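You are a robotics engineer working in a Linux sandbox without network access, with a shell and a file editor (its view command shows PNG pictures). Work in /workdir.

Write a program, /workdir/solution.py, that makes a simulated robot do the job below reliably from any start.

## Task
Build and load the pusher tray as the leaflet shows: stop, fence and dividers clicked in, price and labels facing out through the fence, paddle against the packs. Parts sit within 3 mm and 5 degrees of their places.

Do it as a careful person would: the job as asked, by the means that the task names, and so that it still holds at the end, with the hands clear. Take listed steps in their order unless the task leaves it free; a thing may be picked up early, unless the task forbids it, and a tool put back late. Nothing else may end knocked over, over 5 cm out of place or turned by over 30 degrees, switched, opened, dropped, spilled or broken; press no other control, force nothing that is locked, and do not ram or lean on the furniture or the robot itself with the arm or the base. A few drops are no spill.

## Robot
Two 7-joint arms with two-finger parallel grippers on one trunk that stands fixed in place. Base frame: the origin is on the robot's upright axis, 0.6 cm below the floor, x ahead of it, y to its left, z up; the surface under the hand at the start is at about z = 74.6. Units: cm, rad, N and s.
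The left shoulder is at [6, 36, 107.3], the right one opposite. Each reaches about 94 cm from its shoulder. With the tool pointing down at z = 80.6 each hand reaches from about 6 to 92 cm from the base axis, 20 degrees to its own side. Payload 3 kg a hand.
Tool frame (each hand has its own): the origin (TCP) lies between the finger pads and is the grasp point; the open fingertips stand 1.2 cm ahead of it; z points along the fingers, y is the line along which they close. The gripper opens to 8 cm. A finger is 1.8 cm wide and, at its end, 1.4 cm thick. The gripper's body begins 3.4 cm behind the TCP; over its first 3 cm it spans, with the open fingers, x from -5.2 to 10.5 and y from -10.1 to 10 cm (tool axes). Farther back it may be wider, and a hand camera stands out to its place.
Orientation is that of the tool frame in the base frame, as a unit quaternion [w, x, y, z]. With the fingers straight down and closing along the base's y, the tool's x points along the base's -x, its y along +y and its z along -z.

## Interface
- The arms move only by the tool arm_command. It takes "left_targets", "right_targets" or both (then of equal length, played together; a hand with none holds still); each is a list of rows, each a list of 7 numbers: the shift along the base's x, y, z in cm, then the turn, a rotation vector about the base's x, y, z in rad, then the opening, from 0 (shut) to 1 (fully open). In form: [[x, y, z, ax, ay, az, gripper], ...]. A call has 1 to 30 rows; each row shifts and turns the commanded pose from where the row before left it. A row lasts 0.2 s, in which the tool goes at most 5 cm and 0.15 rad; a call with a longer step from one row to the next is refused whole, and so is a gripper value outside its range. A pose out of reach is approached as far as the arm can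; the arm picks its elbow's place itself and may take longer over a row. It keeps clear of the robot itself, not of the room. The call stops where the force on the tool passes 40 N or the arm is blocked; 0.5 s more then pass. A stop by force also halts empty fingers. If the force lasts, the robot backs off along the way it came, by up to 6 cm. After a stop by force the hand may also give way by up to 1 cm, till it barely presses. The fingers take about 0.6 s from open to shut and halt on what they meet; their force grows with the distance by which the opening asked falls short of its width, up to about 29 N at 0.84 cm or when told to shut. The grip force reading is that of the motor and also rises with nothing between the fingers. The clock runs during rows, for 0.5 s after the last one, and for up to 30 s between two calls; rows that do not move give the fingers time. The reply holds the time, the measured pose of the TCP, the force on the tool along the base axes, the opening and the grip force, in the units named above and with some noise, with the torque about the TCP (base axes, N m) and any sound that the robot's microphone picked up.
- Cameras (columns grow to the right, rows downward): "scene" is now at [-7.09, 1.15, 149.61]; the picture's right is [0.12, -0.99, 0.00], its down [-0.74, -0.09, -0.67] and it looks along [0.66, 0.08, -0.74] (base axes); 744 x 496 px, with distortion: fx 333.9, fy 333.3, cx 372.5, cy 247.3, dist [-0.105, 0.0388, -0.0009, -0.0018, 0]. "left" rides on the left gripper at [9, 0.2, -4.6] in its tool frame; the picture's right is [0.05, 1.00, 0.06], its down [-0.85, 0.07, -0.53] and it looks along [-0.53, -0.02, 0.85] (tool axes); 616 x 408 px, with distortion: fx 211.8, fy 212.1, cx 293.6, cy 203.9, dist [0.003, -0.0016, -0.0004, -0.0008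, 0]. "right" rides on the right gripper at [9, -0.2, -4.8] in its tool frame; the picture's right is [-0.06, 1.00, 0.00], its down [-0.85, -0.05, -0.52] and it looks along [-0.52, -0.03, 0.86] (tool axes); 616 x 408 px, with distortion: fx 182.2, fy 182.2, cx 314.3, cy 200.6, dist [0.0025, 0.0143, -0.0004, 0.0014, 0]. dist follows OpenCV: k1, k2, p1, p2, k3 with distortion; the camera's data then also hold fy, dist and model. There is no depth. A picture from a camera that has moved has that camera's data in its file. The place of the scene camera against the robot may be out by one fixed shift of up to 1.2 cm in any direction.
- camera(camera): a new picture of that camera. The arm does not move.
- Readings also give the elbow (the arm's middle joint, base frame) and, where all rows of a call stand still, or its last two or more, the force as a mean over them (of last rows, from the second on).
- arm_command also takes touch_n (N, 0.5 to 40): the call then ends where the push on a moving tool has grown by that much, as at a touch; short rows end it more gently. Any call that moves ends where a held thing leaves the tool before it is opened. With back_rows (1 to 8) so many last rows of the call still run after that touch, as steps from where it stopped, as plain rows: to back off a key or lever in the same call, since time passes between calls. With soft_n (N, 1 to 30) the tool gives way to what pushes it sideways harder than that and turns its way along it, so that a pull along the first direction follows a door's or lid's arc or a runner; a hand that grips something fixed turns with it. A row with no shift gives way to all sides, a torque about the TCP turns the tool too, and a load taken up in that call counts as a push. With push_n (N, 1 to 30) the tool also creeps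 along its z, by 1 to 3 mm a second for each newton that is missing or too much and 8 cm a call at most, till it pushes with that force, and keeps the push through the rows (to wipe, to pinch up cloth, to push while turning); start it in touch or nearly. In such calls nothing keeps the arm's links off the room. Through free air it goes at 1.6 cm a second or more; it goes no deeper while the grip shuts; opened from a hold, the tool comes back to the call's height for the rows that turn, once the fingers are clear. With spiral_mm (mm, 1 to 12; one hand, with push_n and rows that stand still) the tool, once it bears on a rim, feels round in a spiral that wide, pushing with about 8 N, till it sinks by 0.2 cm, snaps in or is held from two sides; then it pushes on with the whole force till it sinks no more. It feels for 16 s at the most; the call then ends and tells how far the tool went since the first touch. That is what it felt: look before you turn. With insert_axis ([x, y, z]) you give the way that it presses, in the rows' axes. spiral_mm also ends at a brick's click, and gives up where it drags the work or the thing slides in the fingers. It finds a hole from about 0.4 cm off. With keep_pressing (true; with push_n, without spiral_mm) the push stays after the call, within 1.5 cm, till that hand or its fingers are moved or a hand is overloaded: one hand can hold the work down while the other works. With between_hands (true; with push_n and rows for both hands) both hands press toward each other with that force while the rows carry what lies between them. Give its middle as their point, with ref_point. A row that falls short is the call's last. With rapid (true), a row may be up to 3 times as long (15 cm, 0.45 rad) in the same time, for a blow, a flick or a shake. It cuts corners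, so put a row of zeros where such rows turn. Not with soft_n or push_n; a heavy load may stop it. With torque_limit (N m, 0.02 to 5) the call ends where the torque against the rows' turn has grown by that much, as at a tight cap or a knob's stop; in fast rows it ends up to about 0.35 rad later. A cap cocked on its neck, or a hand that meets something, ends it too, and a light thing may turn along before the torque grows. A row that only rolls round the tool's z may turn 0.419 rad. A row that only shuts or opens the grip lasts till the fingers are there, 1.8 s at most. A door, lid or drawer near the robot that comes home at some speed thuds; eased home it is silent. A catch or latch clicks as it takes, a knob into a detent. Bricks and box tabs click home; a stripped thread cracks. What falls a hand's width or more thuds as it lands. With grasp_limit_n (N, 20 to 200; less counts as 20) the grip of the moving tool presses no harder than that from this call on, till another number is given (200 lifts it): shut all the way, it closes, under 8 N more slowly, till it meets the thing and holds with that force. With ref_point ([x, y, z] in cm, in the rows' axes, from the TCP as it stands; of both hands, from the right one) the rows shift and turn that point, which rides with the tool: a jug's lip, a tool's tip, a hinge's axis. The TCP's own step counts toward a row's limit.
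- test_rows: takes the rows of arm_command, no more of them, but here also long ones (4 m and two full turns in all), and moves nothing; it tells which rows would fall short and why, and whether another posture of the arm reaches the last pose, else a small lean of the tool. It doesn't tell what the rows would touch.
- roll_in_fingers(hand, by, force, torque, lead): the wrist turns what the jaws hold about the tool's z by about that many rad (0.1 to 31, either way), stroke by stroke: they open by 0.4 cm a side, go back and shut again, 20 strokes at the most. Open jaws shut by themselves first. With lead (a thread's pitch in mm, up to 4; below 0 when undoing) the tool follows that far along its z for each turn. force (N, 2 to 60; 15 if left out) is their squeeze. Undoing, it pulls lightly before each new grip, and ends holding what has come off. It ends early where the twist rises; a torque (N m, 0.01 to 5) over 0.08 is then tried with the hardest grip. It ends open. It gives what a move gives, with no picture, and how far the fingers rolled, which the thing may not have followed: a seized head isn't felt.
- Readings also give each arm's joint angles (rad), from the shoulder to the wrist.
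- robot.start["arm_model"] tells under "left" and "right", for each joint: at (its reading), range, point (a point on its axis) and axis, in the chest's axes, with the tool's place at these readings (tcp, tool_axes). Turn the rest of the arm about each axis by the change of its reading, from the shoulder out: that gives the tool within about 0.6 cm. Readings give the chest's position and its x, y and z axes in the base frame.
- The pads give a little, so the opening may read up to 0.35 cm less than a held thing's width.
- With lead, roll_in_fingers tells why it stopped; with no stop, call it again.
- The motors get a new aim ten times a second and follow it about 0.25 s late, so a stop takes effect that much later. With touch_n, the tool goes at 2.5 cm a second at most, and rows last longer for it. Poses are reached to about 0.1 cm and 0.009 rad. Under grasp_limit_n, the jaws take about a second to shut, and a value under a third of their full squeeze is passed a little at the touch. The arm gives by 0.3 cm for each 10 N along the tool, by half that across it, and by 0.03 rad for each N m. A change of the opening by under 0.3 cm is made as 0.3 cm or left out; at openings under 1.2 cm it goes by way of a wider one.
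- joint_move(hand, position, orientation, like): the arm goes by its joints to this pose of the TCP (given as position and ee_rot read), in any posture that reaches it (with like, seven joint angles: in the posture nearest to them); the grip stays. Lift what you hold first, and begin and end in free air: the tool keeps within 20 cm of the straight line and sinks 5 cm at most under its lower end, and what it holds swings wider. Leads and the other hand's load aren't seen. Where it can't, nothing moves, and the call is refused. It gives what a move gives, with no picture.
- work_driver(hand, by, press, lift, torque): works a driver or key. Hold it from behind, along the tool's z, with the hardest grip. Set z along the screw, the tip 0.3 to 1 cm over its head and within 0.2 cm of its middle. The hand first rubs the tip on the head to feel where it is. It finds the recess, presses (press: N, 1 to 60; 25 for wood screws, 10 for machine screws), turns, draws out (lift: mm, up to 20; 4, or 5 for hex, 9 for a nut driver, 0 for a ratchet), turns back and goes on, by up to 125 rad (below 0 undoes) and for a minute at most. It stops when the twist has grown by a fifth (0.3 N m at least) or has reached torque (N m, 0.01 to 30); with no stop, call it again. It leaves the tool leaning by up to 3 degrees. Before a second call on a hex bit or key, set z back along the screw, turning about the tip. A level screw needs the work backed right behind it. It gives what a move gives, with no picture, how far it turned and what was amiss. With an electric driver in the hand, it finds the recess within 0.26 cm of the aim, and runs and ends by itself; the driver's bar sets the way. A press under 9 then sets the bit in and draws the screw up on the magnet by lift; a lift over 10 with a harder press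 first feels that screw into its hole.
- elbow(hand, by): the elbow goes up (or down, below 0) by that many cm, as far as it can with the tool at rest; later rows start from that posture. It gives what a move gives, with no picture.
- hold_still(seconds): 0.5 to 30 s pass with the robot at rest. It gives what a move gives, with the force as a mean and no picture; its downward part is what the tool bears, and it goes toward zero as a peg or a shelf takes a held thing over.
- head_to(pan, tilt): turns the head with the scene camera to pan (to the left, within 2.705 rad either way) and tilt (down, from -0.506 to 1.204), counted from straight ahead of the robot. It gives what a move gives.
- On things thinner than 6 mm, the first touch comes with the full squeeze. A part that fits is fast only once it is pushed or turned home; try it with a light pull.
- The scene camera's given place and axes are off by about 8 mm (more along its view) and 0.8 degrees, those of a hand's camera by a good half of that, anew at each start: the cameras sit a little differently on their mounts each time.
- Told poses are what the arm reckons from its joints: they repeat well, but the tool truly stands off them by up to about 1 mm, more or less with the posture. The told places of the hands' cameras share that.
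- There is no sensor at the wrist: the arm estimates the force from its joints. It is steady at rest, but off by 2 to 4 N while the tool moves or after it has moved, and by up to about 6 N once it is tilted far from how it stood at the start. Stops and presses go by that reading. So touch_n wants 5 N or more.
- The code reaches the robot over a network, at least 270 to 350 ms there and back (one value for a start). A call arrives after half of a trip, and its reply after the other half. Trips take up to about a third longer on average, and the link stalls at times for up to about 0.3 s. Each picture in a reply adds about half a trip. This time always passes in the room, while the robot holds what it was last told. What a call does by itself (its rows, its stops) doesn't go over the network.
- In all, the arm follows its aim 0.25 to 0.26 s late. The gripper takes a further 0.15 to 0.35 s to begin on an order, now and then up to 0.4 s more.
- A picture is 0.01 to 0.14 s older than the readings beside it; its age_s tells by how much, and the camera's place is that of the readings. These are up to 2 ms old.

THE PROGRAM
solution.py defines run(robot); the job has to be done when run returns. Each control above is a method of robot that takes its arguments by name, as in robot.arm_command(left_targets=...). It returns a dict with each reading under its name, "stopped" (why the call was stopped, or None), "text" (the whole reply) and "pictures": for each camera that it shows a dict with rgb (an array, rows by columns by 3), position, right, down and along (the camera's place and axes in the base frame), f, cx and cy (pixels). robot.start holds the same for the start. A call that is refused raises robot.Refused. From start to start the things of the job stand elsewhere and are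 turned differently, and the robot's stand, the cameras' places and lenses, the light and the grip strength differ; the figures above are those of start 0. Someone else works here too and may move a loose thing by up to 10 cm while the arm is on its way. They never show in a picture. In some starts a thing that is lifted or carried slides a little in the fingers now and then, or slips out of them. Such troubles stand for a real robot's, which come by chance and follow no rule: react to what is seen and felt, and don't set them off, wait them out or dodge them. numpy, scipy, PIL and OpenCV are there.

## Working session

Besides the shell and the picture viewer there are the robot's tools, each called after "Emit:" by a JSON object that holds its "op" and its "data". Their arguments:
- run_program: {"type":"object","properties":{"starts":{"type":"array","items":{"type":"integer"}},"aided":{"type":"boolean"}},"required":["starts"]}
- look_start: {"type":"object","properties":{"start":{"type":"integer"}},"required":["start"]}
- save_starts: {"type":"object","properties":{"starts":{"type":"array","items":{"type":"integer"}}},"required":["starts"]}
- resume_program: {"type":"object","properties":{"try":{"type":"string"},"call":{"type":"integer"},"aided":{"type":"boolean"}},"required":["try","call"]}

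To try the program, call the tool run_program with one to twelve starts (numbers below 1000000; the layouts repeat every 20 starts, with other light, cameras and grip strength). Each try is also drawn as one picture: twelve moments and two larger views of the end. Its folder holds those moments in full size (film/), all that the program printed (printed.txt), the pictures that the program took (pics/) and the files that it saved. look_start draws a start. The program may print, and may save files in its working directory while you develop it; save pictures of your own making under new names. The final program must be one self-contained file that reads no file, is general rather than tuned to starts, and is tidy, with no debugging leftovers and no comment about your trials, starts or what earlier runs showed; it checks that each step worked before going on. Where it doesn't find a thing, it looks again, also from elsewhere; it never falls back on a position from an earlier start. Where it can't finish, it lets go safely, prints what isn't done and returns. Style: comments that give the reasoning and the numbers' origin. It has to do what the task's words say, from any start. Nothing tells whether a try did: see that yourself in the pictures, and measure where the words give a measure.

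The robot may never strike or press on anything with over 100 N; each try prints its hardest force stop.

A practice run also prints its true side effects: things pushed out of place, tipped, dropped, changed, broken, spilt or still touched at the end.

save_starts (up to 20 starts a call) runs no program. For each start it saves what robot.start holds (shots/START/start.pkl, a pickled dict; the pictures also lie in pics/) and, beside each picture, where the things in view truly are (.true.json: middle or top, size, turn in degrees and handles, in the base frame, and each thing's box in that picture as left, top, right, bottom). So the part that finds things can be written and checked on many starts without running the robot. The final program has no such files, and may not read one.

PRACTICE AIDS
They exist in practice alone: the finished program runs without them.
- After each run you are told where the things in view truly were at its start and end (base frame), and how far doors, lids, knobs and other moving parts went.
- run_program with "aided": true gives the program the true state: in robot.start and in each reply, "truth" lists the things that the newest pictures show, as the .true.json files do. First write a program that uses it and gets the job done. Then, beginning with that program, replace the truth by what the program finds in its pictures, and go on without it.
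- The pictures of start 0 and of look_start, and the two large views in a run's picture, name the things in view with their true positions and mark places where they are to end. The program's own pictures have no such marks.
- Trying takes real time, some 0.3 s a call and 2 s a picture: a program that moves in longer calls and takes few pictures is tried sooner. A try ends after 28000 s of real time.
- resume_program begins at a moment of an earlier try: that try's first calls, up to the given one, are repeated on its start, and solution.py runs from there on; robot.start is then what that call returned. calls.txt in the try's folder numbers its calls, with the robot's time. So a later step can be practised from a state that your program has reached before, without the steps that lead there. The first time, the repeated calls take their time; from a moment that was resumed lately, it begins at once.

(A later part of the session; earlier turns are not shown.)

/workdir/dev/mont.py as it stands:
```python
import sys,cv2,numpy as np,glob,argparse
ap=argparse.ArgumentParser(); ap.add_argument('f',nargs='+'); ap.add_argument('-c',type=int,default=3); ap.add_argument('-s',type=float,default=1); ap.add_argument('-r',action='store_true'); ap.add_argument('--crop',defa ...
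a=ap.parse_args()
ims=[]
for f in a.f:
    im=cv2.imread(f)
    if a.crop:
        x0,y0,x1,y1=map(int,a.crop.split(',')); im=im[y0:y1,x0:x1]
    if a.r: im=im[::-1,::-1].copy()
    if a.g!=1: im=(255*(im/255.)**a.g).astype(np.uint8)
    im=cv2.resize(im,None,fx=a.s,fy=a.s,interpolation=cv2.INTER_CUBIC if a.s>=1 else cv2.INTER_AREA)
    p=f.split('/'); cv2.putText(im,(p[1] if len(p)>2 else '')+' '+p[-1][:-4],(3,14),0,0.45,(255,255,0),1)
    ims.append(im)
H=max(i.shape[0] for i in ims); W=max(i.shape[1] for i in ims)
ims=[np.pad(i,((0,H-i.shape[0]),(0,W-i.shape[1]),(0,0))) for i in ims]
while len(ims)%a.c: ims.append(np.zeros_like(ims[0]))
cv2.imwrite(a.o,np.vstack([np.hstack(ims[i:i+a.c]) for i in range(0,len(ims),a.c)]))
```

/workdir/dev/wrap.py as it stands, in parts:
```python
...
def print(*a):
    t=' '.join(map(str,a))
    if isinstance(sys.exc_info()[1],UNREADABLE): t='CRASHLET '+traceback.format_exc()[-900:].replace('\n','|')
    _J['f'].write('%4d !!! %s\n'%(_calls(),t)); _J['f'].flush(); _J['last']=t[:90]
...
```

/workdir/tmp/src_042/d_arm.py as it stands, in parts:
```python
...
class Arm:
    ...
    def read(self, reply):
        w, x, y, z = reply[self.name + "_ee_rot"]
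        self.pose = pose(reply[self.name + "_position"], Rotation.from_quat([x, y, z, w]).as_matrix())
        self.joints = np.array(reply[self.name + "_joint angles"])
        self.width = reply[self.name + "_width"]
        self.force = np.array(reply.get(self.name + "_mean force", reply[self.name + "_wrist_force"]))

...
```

View /workdir/tmp/m.png

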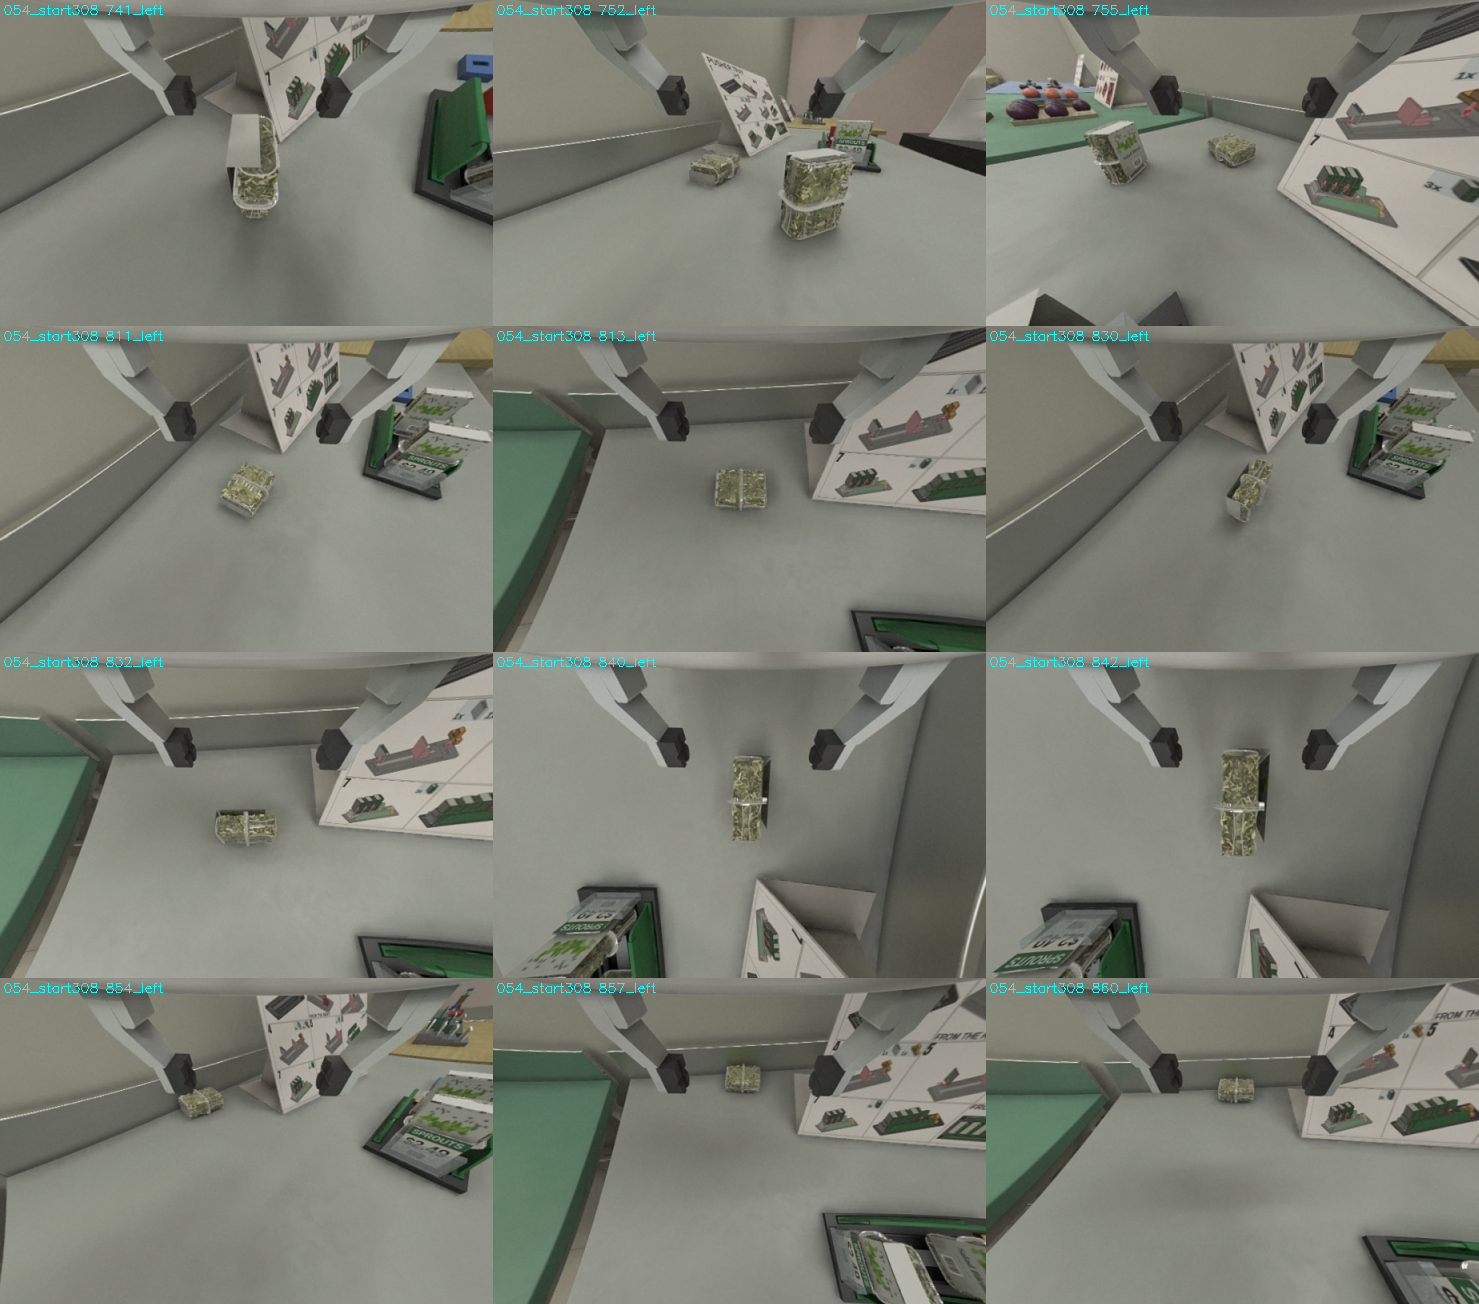

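```bash
cd /workdir && P=runs/054_start308/pics; ls $P/*.png | sed 's/.*\///;s/.png//' | awk -F_ '$1>170 && $1<460' | tr '\n' ' '; cat src/c_vision.py
```

```text
174_right 180_right 198_right 199_left 204_right 218_left 219_right 226_right 228_right 241_left 242_right 254_left 256_left 274_left 278_left 280_left 282_left 285_left 288_left 290_left 297_right 305_left 307_left 309_left 311_left 314_left 318_left 320_left 325_right 335_left 337_left 339_left 341_left 344_left 346_left 349_left 355_left 362_left 364_left 366_left 368_left 370_left 373_left 375_left 381_right 388_left 391_left 393_left 396_left 399_left 404_left 406_left 413_right 420_left 423_left 426_left 428_left 431_left 434_left 436_left 442_right 444_right 454_left 455_right 459_left # ---------------------------------------------------------------------------------------------
# Seeing. A thing is first found by its colour and outline, then measured by its edges.
# ---------------------------------------------------------------------------------------------


def ramp(value, none, full):
    return np.clip((value - none) / (full - none), 0, 1)


# A colour is a list of tests on the logarithms of red, green and blue, the table's grey being
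# zero: (weights, the value that fails, the value that passes). The first test also tells the
# inside of an outline from the outside.
COLOURS = {
    "red": [((1, -1, 0), 0.3, 0.6), ((1, -1.5, 0.5), 0.15, 0.35)],
    "yellow": [((0, 1, -1), 0.35, 0.65), ((1, -1, 0), 0, 0.1), ((1, -1.5, 0.5), 0.35, 0.15)],
    "green": [((-1, 1, 0), 0.12, 0.32), ((0, 1, -1), -0.05, 0.1)],
    "blue": [((-1, 0, 1), 0.2, 0.45), ((0, -1, 1), 0.05, 0.2)],
    "dark": [((0, -1, 0), 0.2, 0.5), ((-1, 0, 0), 0.2, 0.5), ((-1, 1, 0), 0.4, 0.2)],
    "clear": [((-1, 0, 1), 0, 0.1), ((-1, 0, 1), 0.35, 0.2), ((0, 1, -1), 0.08, 0.02)],
    "leaves": [((-1, 2, -1), 0.03, 0.17), ((1, -1, 0), 0.08, 0.03), ((1, -0.2, -0.8), 0.0, 0.05)],
    "print": [((-1, 0, 0), 0.1, 0.7)],
}


def tint(weights, rgb):
    return np.log(np.maximum(rgb, 0) + 0.04) @ np.float32(weights)


def sample(image, pixels, how=cv2.INTER_LINEAR):
    """Values of an image at pixels given in an array of any shape; zero outside the image."""
    pixels = np.asarray(pixels, np.float32)
    values = cv2.remap(image, pixels.reshape(len(pixels), -1, 2), None, how)
    return values.reshape(pixels.shape[:-1] + image.shape[2:])


class Camera:
    """A lens, and how its true pose differs from the told one."""

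    def __init__(self, name, picture):
        self.name, self.error = name, np.eye(4)
        self.size = np.array(picture["rgb"].shape[1::-1])
        self.focal = np.array([picture["f"], picture.get("fy", picture["f"])])
        self.centre = np.array([picture["cx"], picture["cy"]])
        self.distortion = np.array(picture.get("dist", np.zeros(5)), float)
        # The ray through every fourth pixel.
        pixels = np.stack(np.meshgrid(*[np.arange(1.5, n, 4) for n in self.size]), axis=-1)
        flat = cv2.undistortPointsIter(((pixels - self.centre) / self.focal).reshape(-1, 1, 2), np.eye(3),
                                       self.distortion, None, None, (cv2.TERM_CRITERIA_COUNT, 30, 0))
        self.rays = unit(np.dstack([flat.reshape(pixels.shape), np.ones(pixels.shape[:2])]))
        self.widest = (flat ** 2).sum(axis=-1).max()

    def project(self, points):
        x, y = np.moveaxis(points[..., :2] / np.maximum(points[..., 2:], 1e-2), -1, 0)
        k1, k2, p1, p2, k3 = self.distortion
        r = np.minimum(x * x + y * y, self.widest)      # beyond the corners the polynomial folds back
        gain = 1 + r * (k1 + r * (k2 + r * k3)) + 2 * np.clip(p1 * y + p2 * x, -0.1, 0.1)
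        return np.stack([x * gain + p2 * r, y * gain + p1 * r], axis=-1) * self.focal + self.centre


def told_pose(picture):
    axes = np.transpose([picture["right"], picture["down"], picture["along"]])
    return pose(picture["position"], Rotation.from_matrix(axes).as_matrix())


class View:
    """A picture, balanced to the table's grey, with the robot's own parts masked."""

    def __init__(self, camera, picture, balls, table_points):
        self.camera, self.told = camera, told_pose(picture)
        self.error = np.eye(4)      # of this one picture's pose, on top of the camera's
        rays = camera.rays @ self.pose[:3, :3].T
        # How far the camera sees along each ray before it meets the robot.
        depth = np.full(rays.shape[:2], 999.0)
        for centres, radii in balls:
            towards = centres - self.pose[:3, 3]
            far = np.linalg.norm(towards, axis=1)
            shows = (far > radii + 0.35) & (towards @ self.pose[:3, 2] > 2.5)
            meets = rays @ towards[shows].T > np.sqrt((far ** 2 - (radii + 0.35) ** 2)[shows])
            depth = np.minimum(depth, np.where(meets, (far - radii)[shows], 999).min(axis=2, initial=999))
        self.depth = cv2.resize(np.float32(depth), tuple(camera.size), interpolation=cv2.INTER_NEAREST)
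        self.depth[:3] = self.depth[-3:] = self.depth[:, :3] = self.depth[:, -3:] = 0
        self.free = np.float32(self.depth > 900)
        rgb = cv2.GaussianBlur(np.float32(picture["rgb"]), (0, 0), 0.6)
        shown = table_points[self.sees(table_points)]
        greys = sample(rgb, self.project(shown)) if len(shown) > 50 else rgb[::8, ::8].reshape(-1, 3)
        light = greys.mean(axis=1, keepdims=True) + 1
        lit = light[:, 0] >= 0.7 * np.percentile(light, 70)
        self.rgb = rgb / (np.median(greys[lit] / light[lit], axis=0) * np.median(light[lit]))
        self.maps = {}

    @property
    def pose(self):
        return self.told @ self.camera.error @ self.error

    @property
    def eye(self):
        return self.pose[:3, 3]

    def project(self, points):
        return self.camera.project(carry(inverse(self.pose), points))

    def sees(self, points, things=()):
        """Which of the points lie in the picture, hidden neither by the robot nor by these things."""
        seen = sample(self.depth, self.project(points), cv2.INTER_NEAREST) > np.linalg.norm(points - self.eye, axis=1)
        for thing in things:
            towards = thing.middle - self.eye
            beside = np.linalg.norm(np.cross(unit(points - self.eye), towards), axis=-1)
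            near = seen & (beside < thing.body.radius + 0.5)
            if near.any():
                back = inverse(thing.pose)
                seen[near] = ~thing.body.hides(carry(back, self.eye), carry(back, points[near]), 0.15)
        return seen

    def map_of(self, colour):
        """How much, from 0 to 1, each pixel is of that colour."""
        if colour not in self.maps:
            rgb = cv2.GaussianBlur(self.rgb, (0, 0), 0.8)
            self.maps[colour] = np.min([ramp(tint(w, rgb), none, full) for w, none, full in COLOURS[colour]], axis=0)
            if colour == "leaves":      # they are mottled, unlike floor and paper of the same tint
                light = tint(Y, self.rgb)
                mottle = cv2.GaussianBlur(np.minimum(abs(light - cv2.medianBlur(light, 5)), 0.06), (0, 0), 2.5)
                self.maps[colour] *= ramp(mottle, 0.008, 0.02)
        return self.maps[colour]

    def uncovered(self, things, colour):
        """Where neither the robot nor these things are. Flat things hide nothing, unless they pass for that colour."""
        flat = ["dark"] if colour in ("blue", "clear", "dark", "print") else ["dark", "blue"]
        covered = self.outline([thing for thing in things if thing.kind.colour not in flat])
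        return self.free * (1 - cv2.dilate(covered, np.ones((5, 5))))

    def outline(self, things):
        """1 where the things lie in the picture, else 0."""
        mask = np.zeros_like(self.free)
        for thing in things:
            for solid in thing.look.solids:
                points = carry(inverse(self.pose) @ thing.pose, solid.corners)
                if thing.look.radius > 10:      # the lens bends long edges, and may even be beside them
                    points = np.linspace(points, points[:, None], 7).reshape(-1, 3)
                points = points[unit(points)[:, 2] > 0.2]
                if len(points):
                    fill(mask, self.camera.project(points), 1)
        return mask


def fill(image, pixels, value):
    hull = cv2.convexHull(np.int32(np.round(np.clip(pixels, -3000, 3000) * 16)))
    cv2.fillConvexPoly(image, hull, value, cv2.LINE_8, 4)


class Edges:
    """The edges of a thing that a view should show, and where it does show them."""

    def __init__(self, view, thing, others, reach):
        look, eye = thing.look, carry(inverse(thing.pose), view.eye)
        points = carry(thing.pose, look.points)
        facing = (np.einsum("nfk,nk->nf", look.faces, eye - look.points) > 0).sum(axis=1)
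        shows = (facing > 0) & ~look.hides(eye, look.points, -0.01)
        shows &= view.sees(points, [t for t in others if t is not thing])
        self.points = points = points[shows]
        self.miss = self.weight = self.blur = np.zeros(0)
        if len(points) < 2:
            return
        pixels = view.project(points)
        along = unit(view.project(points + 0.01 * look.along[shows] @ thing.pose[:3, :3].T) - pixels)
        outward = view.project(points + 0.01 * look.faces[shows].sum(axis=1) @ thing.pose[:3, :3].T) - pixels
        across = along[:, ::-1] * [-1, 1]
        across *= np.where((across * outward).sum(axis=1, keepdims=True) < 0, -1, 1)
        contour = facing[shows] == 1
        outer = contour & (sample(view.outline([thing]), pixels + 3 * across) < 0.5)
        # Inner edges are easily mistaken: take them only from close by, and not hard by another.
        number = look.edge[shows]
        crowded = ((cdist(pixels, pixels) < 3) & (number[:, None] != number)).any(axis=1)
        sharp = np.einsum("nk,nk->n", *look.faces[shows].transpose(1, 0, 2)) < 0.5
        used = outer | (reach <= 5) & (contour | sharp & ~crowded)

        steps = np.arange(-reach - 2.5, reach + 2.6, 0.5)
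        strip = (pixels[:, None, None] + across[:, None, None] * steps[:, None, None]
                 + along[:, None, None] * np.arange(-3, 3.1, 1.5)[:, None])
        profile = sample(view.rgb, strip, cv2.INTER_CUBIC).mean(axis=2)
        slope = np.linalg.norm(profile[:, 5:-3] - profile[:, 3:-5], axis=2)
        before, peak, after = slope[:, :-2], slope[:, 1:-1], slope[:, 2:]
        far = np.linalg.norm(points - view.eye, axis=1, keepdims=True)
        trust = (peak >= before) * (peak > after) * (sample(view.depth, strip[:, 5:-5, 2], cv2.INTER_NEAREST) > far) * 1.0
        if thing.kind.plain:
            weights, _, full = COLOURS[thing.kind.colour][0]
            like = tint(weights, profile[outer]) / full
            trust[outer] *= ramp(like[:, :-10] - like[:, 10:], 0.1, 0.4)
        steps = steps[5:-5]
        best = np.arange(len(points)), (trust * np.sqrt(peak) * np.exp(-(steps / reach) ** 2)).argmax(axis=1)
        curve = np.minimum(before[best] - 2 * peak[best] + after[best], -1e-9)
        self.miss = (steps[best[1]] + 0.25 * (before[best] - after[best]) / curve)[used]
        self.weight = (trust[best] * ramp(peak[best], 0.004, 0.03))[used]
        self.points = points[used]
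        # How many pixels each point moves across its edge for a shift of 1 cm along x, y and z.
        self.lever = np.transpose([((view.project(points + 0.01 * axis) - pixels) * across).sum(axis=1) * 100
                                   for axis in (X, Y, Z)])[used]
        # From close by, the half millimetre by which a part differs from its model outweighs a pixel.
        self.blur = np.hypot(0.9, 0.06 * np.linalg.norm(self.lever, axis=1))

    def effect(self, pivot):
        """The same for a shift, a turn about the pivot and a growth from it."""
        arm = self.points - pivot
        return np.c_[self.lever, np.cross(arm, self.lever), (arm * self.lever).sum(axis=1)]


def spread(shifts, turns, growth=0.0, frame=np.eye(4)):
    """How far a pose may be off: shifts along, and turns about, a frame's axes."""
    return block_diag(frame[:3, :3] * shifts, frame[:3, :3] * turns, growth)


ON_TABLE = spread((1, 1, 0.03), (0.003, 0.003, 0.3))
ANYHOW = spread(1, 0.2)
CAMERA_SPREAD = np.array([0.5, 0.5, 0.8, 0.01, 0.01, 0.01])     # as the robot's description gives them
VIEW_SPREAD = np.array([0.03, 0.03, 0.03, 0.001, 0.001, 0.001])


def fit(spreads, views, others=(), reaches=(7, 4, 3, 2, 2), cameras=()):
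    """Move the things (the keys of spreads) till their edges lie on those in the views.

    The pose of each view may give a little, and so may the mounts of the cameras named. Each round
    seeks edges within so many pixels as reaches says. Each thing is left with its support, the
    share of its edges that were found, and its doubt, the covariance of its pose.
    """
    things = list(spreads)
    slots, size = {}, 0
    for owner in [*things, *views, *cameras]:
        slots[owner] = slice(size, size + (spreads[owner].shape[1] if owner in spreads else 6))
        size = slots[owner].stop
    for view in views:
        view.error = np.eye(4)
    total = np.zeros(size)
    for reach in reaches:
        found = {(v, t): Edges(v, t, [*others, *things], reach) for v in views for t in things}
        rows = [np.zeros((0, size))]
        for (view, thing), edges in found.items():
            rows.append(np.zeros((len(edges.miss), size)))
            if len(edges.miss):
                rows[-1][:, slots[thing]] = edges.effect(thing.pose[:3, 3]) @ spreads[thing]
                of_eye = -edges.effect(view.eye) @ spread(1, 1, frame=view.pose)[:, :6]
                rows[-1][:, slots[view]] = of_eye * VIEW_SPREAD
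                if view.camera in cameras:
                    rows[-1][:, slots[view.camera]] = of_eye * CAMERA_SPREAD
        J = np.vstack(rows)
        miss, weight, blur = np.hstack([[edges.miss, edges.weight, edges.blur] for edges in found.values()])
        step = np.zeros(size)
        for tolerance in reach * np.array([0.8, 0.6, 0.45, 0.35, 0.3, 0.3, 0.3]):
            weighted = J.T * (weight * (2 / reach / blur / (1 + ((miss - J @ step) / (tolerance * blur)) ** 2)) ** 2)
            doubt = np.linalg.inv(weighted @ J + np.eye(size))
            step = doubt @ (weighted @ miss - total)
        total += step
        for thing in things:
            change = spreads[thing] @ step[slots[thing]]
            thing.pose = stepped(thing.pose, change)
            if change[6]:
                thing.resize(thing.scale * (1 + change[6]))
        for owner in [*views, *cameras]:
            change = step[slots[owner]] * (VIEW_SPREAD if owner in views else CAMERA_SPREAD)
            owner.error = owner.error @ stepped(np.eye(4), change)
    owners = np.repeat([things.index(t) for _, t in found], [len(edges.miss) for edges in found.values()])
    hits = weight * np.exp(-((miss - J @ step) / (0.8 * blur)) ** 2)
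    for number, thing in enumerate(things):
        thing.support = hits[owners == number].sum() / ((owners == number).sum() + 10)
        thing.doubt = spreads[thing] @ doubt[slots[thing], slots[thing]] @ spreads[thing].T


def match(thing, poses, offsets, views, others):
    """How well, from 0 to 1, the thing's colour is where it should be, for each pose and offset.

    It is the overlap of the views' colour maps with drawings of the thing; colour just outside
    the drawing counts against it, and what the robot or another thing covers does not count.
    """
    common, total = np.zeros((2, len(poses), len(offsets)))
    corners = np.vstack([carry(T, thing.body.corners) for T in poses])
    middle = corners.mean(axis=0)
    for view in views:
        pixels = view.project(corners)
        zoom = np.clip(8 * thing.body.radius, 40, 100) / np.ptp(pixels, axis=0).max()
        moves = (view.project(middle + offsets) - view.project(middle)) * zoom
        border, size = int(abs(moves).max()) + 2, np.int32(np.ptp(pixels, axis=0) * zoom) + 8
        if border > 200:
            continue
        corner = pixels.min(axis=0) - 3 / zoom
        counts = view.uncovered(others, thing.kind.colour)
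        counts, shown = [cv2.warpAffine(image, np.c_[zoom * np.eye(2), border - zoom * corner], size + 2 * border)
                         for image in (counts, counts * view.map_of(thing.kind.colour))]

        def overlap(image, drawing):
            return sample(cv2.matchTemplate(image, drawing, cv2.TM_CCORR), border + moves)

        for number, T in enumerate(poses):
            # Drawn three times as large, since a polygon's rim pixels all count as inside.
            drawing = np.zeros(3 * size[::-1], np.float32)
            for hull, shade, normal in thing.kind.paint:
                points = carry(T, hull * thing.scale)
                if (view.eye - points[0]) @ T[:3, :3] @ normal >= 0:
                    fill(drawing, 3 * zoom * (view.project(points) - corner) + 1, max(shade, 0.01))
            drawing = cv2.resize(drawing, size, interpolation=cv2.INTER_AREA)
            around = cv2.dilate(np.float32(drawing > 0), np.ones((7, 7)))
            common[number] += 2 * overlap(shown, drawing)
            total[number] += overlap(counts, drawing ** 2) + overlap(shown ** 2, around)
    return common / (total + 20)


def agreement(thing, views, others):
    return match(thing, [thing.pose], np.zeros((1, 3)), views, others).item()


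def facing(thing, views, others):
    """From 1, if the thing's mark is where it should be, to -1, if it is turned round; 0 if that doesn't show."""
    mark, contrasts = thing.kind.mark, []
    for view in views if mark else ():
        patches = [carry(thing.pose @ thing.sized(T), mark.patch * thing.scale) for T in (np.eye(4), mark.flip)]
        shown = view.sees(patches[0], others) & view.sees(patches[1], others)
        sight = unit(view.eye - thing.middle) @ thing.pose[:3, :3]
        towards = sight @ mark.normal
        if thing.kind is FENCE:     # it takes on the tint of what lies behind it; and standing, that of its bright top
            shown &= sample(view.outline(others), view.project(np.array(patches))).max(axis=0) == 0
            shown &= abs(sight[2] * thing.pose[2, 2]) < 0.9 * abs(towards)
        if shown.mean() > (0.18 if thing.kind is CARD else 0.5) and (towards if thing.kind is PACK else abs(towards)) > 0.45:
            here, flipped = [np.median(tint(mark.weights, sample(view.rgb, view.project(patch[shown])))) / mark.contrast
                             for patch in patches]
            # The card's two patches lie back to back, and only the nearer one shows.
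            contrasts.append(np.sign(towards) * (2 * here - 1) if thing.kind is CARD else here - flipped)
    return np.clip(np.median(contrasts), -1, 1) if contrasts else 0


def covering(spring, views, others):
    """Above 0 if the spring's steel hides the colour of its seat, below 0 if that lies bare; 0 if neither shows.

    Edges can't tell, since the seat has the spring's outline.
    """
    patch, bare = carry(spring.pose, lattice(0.5, 0.5, 0)), []
    for view in views:
        towards = unit(view.eye - spring.middle)
        if towards[2] > 0.65 and view.sees(patch + 1.6 * towards, others).all():
            bare.append(sample(view.map_of(spring.base.kind.colour), view.project(patch)).mean())
    return 0.42 - np.mean(bare) if bare else 0


def grid(centre, half_x, half_y, step):
    x, y = np.meshgrid(*[np.arange(-half, half + step / 2, step) for half in (half_x, half_y)], indexing="ij")
    return np.stack([x, y, 0 * x], axis=-1) + centre


def likely_spots(thing, height, area, views, others, count=4):
    """The places in an area (a grid on the table) where the views agree on the thing's colour."""
    points = area.reshape(-1, 3) + height * Z
    colour, seen = np.zeros((2, len(points)))
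    for view in views:
        pixels = view.project(points)
        counts = sample(view.uncovered(others, thing.kind.colour), pixels) * unit(view.eye - points)[:, 2] ** 2
        colour += counts * sample(view.map_of(thing.kind.colour), pixels)
        seen += counts
    step = np.linalg.norm(area[1, 0] - area[0, 0])
    heat = cv2.GaussianBlur((colour / (seen + 0.2)).reshape(area.shape[:2]), (0, 0), thing.kind.blot / step)
    # The floor and the neighbouring tables are coloured too, but run on for longer than any part.
    line = np.ones((1, int((2 * thing.body.radius + 8) / step) | 1))
    heat = np.minimum(*[cv2.morphologyEx(heat, cv2.MORPH_TOPHAT, way) for way in (line, line.T)]).ravel()
    least = 0.35 * heat.max()
    while count and heat.max() > least:
        spot = points[heat.argmax()]
        yield spot - height * Z
        heat[np.linalg.norm(points - spot, axis=1) < 4 * thing.kind.blot] = 0
        count -= 1


def best_views(point, views, count=5):
    """The views that show a point largest."""
    showing = [view for view in views if view.sees(point + box(1.5, 1.5, 0)).any()]
    return sorted(showing, key=lambda v: np.linalg.norm(v.eye - point) / v.camera.focal[0] ** 0.5)[:count]


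def guesses(thing, rests, spot, views, others, count=3):
    """The likeliest poses of a thing that rests near a spot on the table."""
    turns = 4 * int(2 + 1.8 * min(thing.body.radius, 12))
    poses = [thing.resting(rest, spot, 2 * np.pi * k / turns) for rest in rests for k in range(turns)]
    within = 1 + 0.6 * thing.body.radius
    offsets = grid(0, within, within, 0.3).reshape(-1, 3)
    scores = match(thing, poses, offsets, views, others).reshape(len(rests), turns, -1)
    found, least = [], max(0.8 * scores.max(), 0.2)
    while len(found) < count and scores.max() > least:
        rest, k, best = np.unravel_index(scores.argmax(), scores.shape)
        T = pose(offsets[best]) @ poses[rest * turns + k]
        if all(np.dot(thing.moved(T).off(old), (1, 5)) > 1 for old in found):
            found.append(T)
        alike = (k + np.arange(-(turns // 14), turns // 14 + 1)) % turns
        scores[rest][np.ix_(alike, np.linalg.norm(offsets - offsets[best], axis=1) < 0.4 * within)] = 0
    return found


def tumbled(thing, views, others):
    """A copy of the thing, tilted and shifted step by step toward the best match of its colour."""
    best = thing.pose
    for step in (1, 1, 0.6, 0.6, 0.3, 0.15):
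        about = pose(carry(best, thing.body.middle))
        poses = [about @ turn(v * step * min(0.35, 2.5 / thing.body.radius)) @ inverse(about) @ best
                 for v in box(*[(-1, 0, 1)] * 3)]
        offsets = lattice(1, 1, 1) * 2.5 * step
        number, offset = np.unravel_index(match(thing, poses, offsets, views, others).argmax(), (27, len(offsets)))
        best = pose(offsets[offset]) @ poses[number]
    return thing.moved(best)


def measure(thing, views, others, freedom=ON_TABLE, reaches=(8, 5, 3, 2, 2)):
    """A copy of the thing fitted to the views, with a merit: about the mean of edge support and colour match."""
    thing, others = thing.moved(thing.pose), [other for other in others if other is not thing]
    fit({thing: freedom}, views, others, reaches)
    if facing(thing, views, others) < -0.2:
        thing.pose = thing.pose @ thing.sized(thing.kind.mark.flip)
        fit({thing: freedom}, views, others, reaches)
    thing.merit = (thing.support + agreement(thing, views, others)) / 2
    if thing.kind.mark and (thing.kind is not PACK or thing.pose[2, 2] > 0.7):      # a pack's foot can pass for its flap
        thing.merit += 0.1 * (facing(thing, views, others) - 0.5)
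    return thing


def find(thing, rests, area, views, others, freedom=ON_TABLE):
    """Copies of the thing at the places in the area where the views show the like of it, best first."""
    height = carry(thing.sized(rests[0]), thing.body.middle)[2]
    others = [other for other in others if other is not thing]
    candidates = []
    for spot in likely_spots(thing, height, area, views, others):
        near = best_views(spot + height * Z, views)
        candidates += [measure(thing.moved(T), near, others, freedom) for T in guesses(thing, rests, spot, near, others)]
    return ranked(candidates)


def ranked(candidates):
    return sorted(candidates, key=lambda candidate: -candidate.merit)
```

```bash
cd /workdir && P=runs/054_start308/pics; python dev/mont.py $P/274_left.png $P/278_left.png $P/280_left.png $P/288_left.png $P/290_left.png $P/297_right.png  $P/305_left.png $P/320_left.png $P/349_left.png $P/375_left.png $P/406_left.png $P/436_left.png -c 3 -s 0.8 -r -g 0.8
```

```text
(no output)
```

View /workdir/tmp/m.png

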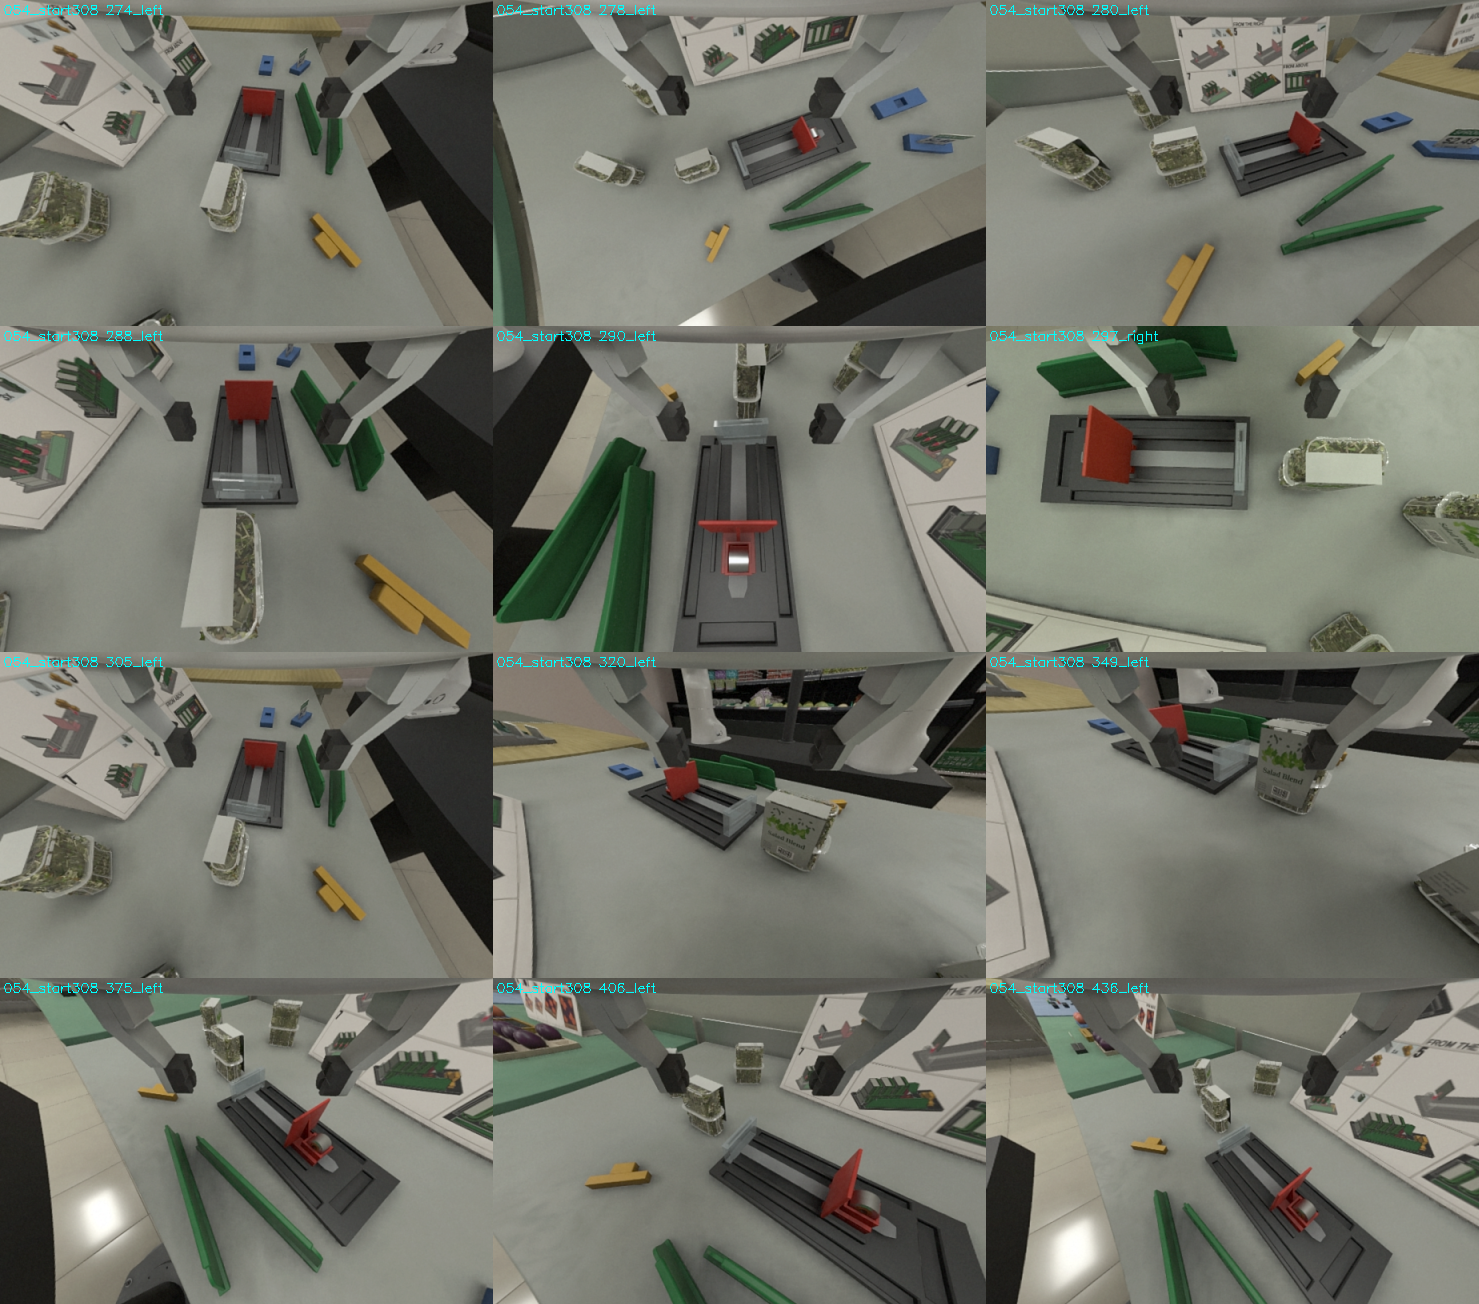

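```bash
cd /workdir && cat src/d_arm.py | sed -n 120,237p; cat dev/wrap.py dev/drop.py; ls -d runs/*/ | wc -l; ls runs/*/log.pkl | wc -l
```

```text
            # 30 cm weigh as much as one radian.
            miss = np.c_[(tools - now)[:, :3, 3] / 30,
                         Rotation.from_matrix(tools[:, :3, :3] @ now[:, :3, :3].transpose(0, 2, 1)).as_rotvec()]
            J = np.concatenate([np.cross(axes, now[:, None, :3, 3] - points) / 30, axes], axis=2)
            pull = bias * upright
            step = np.linalg.solve(J @ J.transpose(0, 2, 1) + np.diag(pull + 0.003 + bias),
                                   J @ miss[..., None] - (pull * joints)[..., None])[..., 0]
            joints = joints + step / np.maximum(1, abs(step).max(axis=1, keepdims=True) / 0.6)
            joints[:, 6] = (joints[:, 6] - middle[6] + np.pi) % (2 * np.pi) - np.pi + middle[6]
        spare = np.minimum(joints - self.low, self.high - joints).min(axis=1)
        posts = [(-12, 0), self.shoulder[:2] * [1, -1]]
        off_body = cdist(points[:, [3, 5], :2].reshape(-1, 2), posts).reshape(-1, 4).min(axis=1)
        nearness = [1.3 - spare / 0.4, 2.6 - joints[:, 3] / 0.4, 1 - joints[:, 5] / 0.35, (joints[:, 4] / 1.5) ** 2,
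                    (27 - off_body) / 4]
        reached = (np.linalg.norm(miss, axis=1) < 0.004) & (spare > 0.06) & (off_body > 20)
        return joints, np.where(reached, (np.maximum(nearness, 0) ** 2).sum(axis=0), np.inf)

    def climb(self, tool, height, joints=None):
        """Tool poses and joint angles from that pose straight up to the height, or as far as the arm reaches."""
        lift = max(height - tool[2, 3], 0)
        tools = [up(z, tool) for z in np.linspace(0, lift, 1 + int(np.ceil(lift / 2)))]
        joints, strain = self.postures(tools, None if joints is None else np.tile(joints, (len(tools), 1)))
        count = 1 + np.isfinite(strain[1:]).cumprod().sum()
        return tools[:count], joints[:count]

    def balls(self, tools, joints, width):
        """Centres (pose by ball) and radii of balls that fill the hand and the arm."""
        tools = np.reshape(tools, (-1, 4, 4))
        points = self.forward(np.reshape(joints, (-1, 7)))[1]
        behind_wrist = tools[:, :3, 3] - 20.7 * tools[:, :3, 2]
        centres, radii = [[part] for part in hand_balls(tools, width)]
        for a, b, count, radius in ((behind_wrist, points[:, 5], 3, 5.5), (points[:, 5], points[:, 3], 8, 8.0),
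                                    (points[:, 3], points[:, 1], 5, 9.0)):
            centres.append(np.linspace(a, b, count, axis=1))
            radii.append(np.full(count, radius))
        return np.concatenate(centres, axis=1), np.concatenate(radii)

    def rows(self, poses, pace):
        rows, last = [], self.aim
        for goal in poses:
            step = step_between(last, goal)
            length = max(np.linalg.norm(step[:3]) / ROW_CM, np.linalg.norm(step[3:]) / ROW_RAD)
            count = max(1, int(np.ceil(length / pace)))
            rows += [[*map(float, step / count), float(np.clip(self.opening / OPEN, 0, 1))]] * count
            last = goal
        return rows

    def can_follow(self, poses):
        """Ask the robot whether it reaches all along these poses."""
        try:
            reply = self.robot.test_rows(**{self.name + "_targets": self.rows(poses, np.inf)})
        except self.robot.Refused:
            return False
        return "every row is in reach" in reply["text"]

    def take_in(self, reply):
        """Note the reply to a move. Tells why the move stopped early, if it did."""
        self.listen(reply)
        if reply["stopped"]:
            self.aim = self.pose
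            if "left the tool" in reply["stopped"]:     # the fingers are still closing on nothing
                self.listen(self.robot.hold_still(seconds=1.5))
        return reply["stopped"]

    def go(self, *poses, pace=1.0, **options):
        """Move through the poses at that share of full speed. Tells why it stopped early, if it did."""
        rows = self.rows(poses, pace)
        for first in range(0, len(rows), ROWS):
            stopped = self.take_in(self.robot.arm_command(**{self.name + "_targets": rows[first:first + ROWS]}, **options))
            if stopped:
                return stopped
        self.aim = poses[-1]
        return None

    def swing(self, postures, goal):
        """Move by the joints through the postures, the last being the goal's. Tells why it stopped early, if it did.

        Rows would leave the posture to the arm, whose shoulder then drifts till it turns over.
        """
        for posture, tool in zip(postures, [*self.forward(postures)[0][:-1], goal]):
            orientation = np.roll(Rotation.from_matrix(tool[:3, :3]).as_quat(), 1)
            try:
                stopped = self.take_in(self.robot.joint_move(hand=self.name, position=tool[:3, 3].tolist(),
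                                                             orientation=orientation.tolist(), like=posture.tolist()))
            except self.robot.Refused:
                note("refused", None, None, *tool[:3, 3])  # DEV
                stopped = self.go(*self.forward(np.linspace(self.joints, posture, 9))[0][1:-1], tool, pace=0.6)
            if stopped:
                return stopped
            self.aim = tool
        return None

    def set_opening(self, opening, **options):
        self.opening = opening
        return self.go(self.aim, **options)

    def aim_for(self, goal):
        """What to command for that goal, given how far the tool now stands off its aim."""
        return stepped(self.aim, step_between(self.pose, goal))

    def settle(self, goal, within=0.03):
        """Take out the millimetre by which friction in the joints leaves the tool short of its aim."""
        for _ in range(5):
            distance, angle = apart(self.pose, goal)
            if max(distance, 8 * angle) < within or distance > 0.6:
                break
            self.go(stepped(self.aim, 0.8 * step_between(self.pose, goal)))

    def feel(self, goal, step=0.12, force=6):
        """Go toward the goal by that step a row, till something is touched. Tells whether it was."""
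        for _ in range(4):
            before = self.pose
            if not self.go(goal, pace=step / ROW_CM, touch_n=force):
                return False
            # The force is only estimated, so a touch counts once the tool can't get on.
            if apart(before, self.pose)[0] < 0.1 or self.load and not self.holding():
                break
        return True
# ---- dev wrapper: log, compare with the truth where given (never used for control)
import sys
_run=run; _J={}
_init=Job.__init__
def _i(self,robot): _J['job']=self; _init(self,robot)
Job.__init__=_i
_print=print
def print(*a):
    t=' '.join(map(str,a))
    if isinstance(sys.exc_info()[1],UNREADABLE): t='CRASHLET '+traceback.format_exc()[-900:].replace('\n','|')
    _J['f'].write('%4d !!! %s\n'%(_calls(),t)); _J['f'].flush(); _J['last']=t[:90]
def _calls(): return sum(1 for l in _J['r'].log if l[0] not in('test_rows','start'))
def _true():
    tr=_J['r'].truth
    if not tr: return []
    for a in tr:
        if a['name']=='pusher track': _J['tr']=a
    return true_things([a for a in tr if a['name']!='pusher track']+[_J['tr']])[0] if 'tr' in _J else []
def _err(th):
    c=[t for t in _true() if t.kind is th.kind]
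    if not c: return ''
    t=min(c,key=lambda t:np.linalg.norm(t.middle-th.middle))
    return ' err(%.2f %.2f %.2f|%.0f t%d)'%(*(th.middle-t.middle),th.off(t.pose)[1]/DEG,t.raw['tilt'])
def note(what,thing,seen,*v):
    t=[l[2]['time'] for l in _J['r'].log[-6:] if 'time' in l[2]]
    s='%4d %5.0f %-8s %-13s'%(_calls(),t[-1] if t else 0,what,thing.kind.name if thing else '')
    if seen: s+=' sup %.2f'%seen.support+(' mer %.2f'%seen.merit if what=='search' else ' moved %.2f %.1f'%(seen.off(thing.pose)[0],seen.off(thing.pose)[1]/DEG))+_err(seen)
    _J['f'].write(s+' '+' '.join('%.2f'%x for x in v)+'\n'); _J['f'].flush()
    job=_J['job']; _J['states'].append((len(_J['r'].log),_calls(),what,job.room.things.index(thing) if thing in job.room.things else None,_state(job),seen.pose if seen else None))
def _state(job):
    R=job.room; ix=lambda t:R.things.index(t) if t in R.things else None
    return dict(things=[(t.kind.name,t.scale,t.pose,ix(t.base)) for t in R.things],table=R.table,footing=R.footing,unseen=R.unseen,cams={n:c.error for n,c in job.eyes.cameras.items()},
        arms=[(ix(a.load),a.hold,a.gripped,a.aim,a.opening) for a in R.arms],seats={ix(t):s for t,s in job.seats.items()})
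_att=Job.attempt
def _a(self,step,*a): note('STEP '+step.__name__,None,None,time.process_time()); _save(); return _att(self,step,*a)
Job.attempt=_a
def _save(): _J['r'].save(); pickle.dump(_J['states'],open('states.pkl','wb'))
def run(robot):
    _J.update(r=Recorder(robot),f=open('notes.txt','w'),states=[])
    try: _run(_J['r'])
    except Exception: print('CRASH',traceback.format_exc()[-900:].replace('\n','|'))
    _print(_J.get('last'))
    note('END',None,None,time.process_time()); _save()
# dev only: lets loads fall, to practise the recovery
LIMIT=4500; P_DROP={'price card':0,'card holder':0,'pack':.4,'divider':.3,'paddle':.8}; P_ELSE=.35; MOST=1
_ti=Arm.take_in; _gr=Hands.grip; _D={'n':collections.Counter()}
def _g(self,thing,move):
    ok=_gr(self,thing,move)
    rng=_D.setdefault('rng',np.random.default_rng(int(abs(self.room.track.pose[0,3]*1e4))))
    move.arm.drop_in=None
    if ok and _D['n'][thing]<MOST and rng.random()<P_DROP.get(thing.kind.name,P_ELSE): move.arm.drop_in=int(rng.choice([1,2,2,3,3,4]))
    return ok
def _t(self,reply):
    s=_ti(self,reply)
    if not s and self.holding() and getattr(self,'drop_in',None):
        self.drop_in-=1
        if not self.drop_in:
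            _D['n'][self.load]+=1; print('INJECT',self.load.kind.name,np.round(self.load.middle,1))
            self.robot.arm_command(**{self.name+'_targets':[[0]*6+[min(1,(self.width+.5)/8)]]})
            self.listen(self.robot.arm_command(**{self.name+'_targets':[[0]*7]*4})); self.listen(self.robot.hold_still(seconds=1))
            self.aim=self.pose; return 'injected drop'
    return s
Hands.grip=_g; Arm.take_in=_t
186
159
```

```bash
cd /workdir && cat > tmp/t70.py <<'E'
import pickle,glob,numpy as np,re
for d in sorted(glob.glob('runs/0[2-4]*/log.pkl')):
    log=pickle.load(open(d,'rb')); calls=[l for l in log if l[0]!='test_rows']
    try: notes=open(d.replace('log.pkl','notes.txt')).read().split('\n')
    except: continue
    grips=[(int(n[:4]),n[20:33].strip()) for n in notes if n[11:16]=='grip ']
    out=[]
    for n in notes:
        if 'left the tool' in n or 'slipped out' in n:
            c=int(n[:4]); g=[x for x in grips if x[0]<=c]
            if not g: continue
            g=g[-1]; kw=calls[g[0]][1]; h='left' if 'left_targets' in kw else 'right'
            w=calls[g[0]][2][h+'_width']
            for i in range(g[0],c+1):
                x=calls[i][2]
                if h+'_width' in x and (x[h+'_width']<w*0.6 or 'left the tool' in (x['stopped'] or '')): break
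            x0=calls[g[0]][2]
            out.append('%s w%.1f +%d %.0fs dz%.0f'%(g[1][:6],w,i-g[0],x['time']-x0['time'],x[h+'_position'][2]-x0[h+'_position'][2]))
    if out: print(d[5:-8].replace('_start',':'),' | '.join(out))
E
python tmp/t70.py
```

```text
033:10 stop w3.0 +3 6s dz3 | pack w4.4 +3 7s dz4
033:2 spring w1.9 +1 2s dz3 | divide w0.6 +3 5s dz4 | divide w0.6 +2 4s dz4 | pack w4.5 +11 29s dz10
033:3 pack w4.9 +3 7s dz4
033:6 stop w3.3 +3 4s dz10 | stop w3.3 +3 5s dz4
033:7 fence w4.5 +3 5s dz3 | fence w4.5 +1 2s dz4 | divide w0.7 +3 5s dz4
036:205 pack w4.6 +1 2s dz4 | pack w4.6 +2 3s dz10
039:210 divide w0.6 +1 2s dz4
039:211 pack w4.8 +1 2s dz3
039:214 stop w3.3 +2 4s dz16
039:217 pack w4.4 +2 5s dz17 | pack w4.5 +5 13s dz6
039:219 pack w4.8 +2 4s dz13
040:213 pack w4.3 +3 6s dz13
040:217 pack w4.4 +2 4s dz13
040:221 paddle w0.4 +2 3s dz4 | fence w4.2 +4 9s dz9 | fence w1.1 +4 10s dz5 | stop w3.0 +2 3s dz10
040:225 paddle w0.4 +1 2s dz3 | fence w4.4 +1 2s dz4 | stop w3.2 +5 10s dz5 | pack w4.7 +2 6s dz3
040:226 pack w4.9 +1 2s dz3
041:227 paddle w0.4 +2 4s dz4
041:229 fence w4.6 +2 3s dz12
041:231 pack w4.8 +3 6s dz17
041:232 fence w1.2 +2 3s dz14
041:237 paddle w0.4 +3 5s dz12
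042:240 paddle w0.3 +3 5s dz4 | pack w4.5 +2 3s dz13
042:241 spring w1.9 +8 17s dz5
042:242 paddle w0.3 +3 5s dz3 | divide w0.6 +10 24s dz3
042:243 pack w4.9 +2 3s dz10
042:244 fence w4.7 +3 6s dz4 | stop w3.3 +1 2s dz3 | stop w3.3 +2 3s dz11 | pack w4.9 +2 3s dz10
042:245 pack w4.8 +3 6s dz12 | pack w4.7 +3 5s dz11 | pack w4.7 +2 4s dz17
042:247 paddle w0.3 +9 21s dz3 | spring w2.0 +8 16s dz5
042:248 paddle w0.3 +8 18s dz3
```

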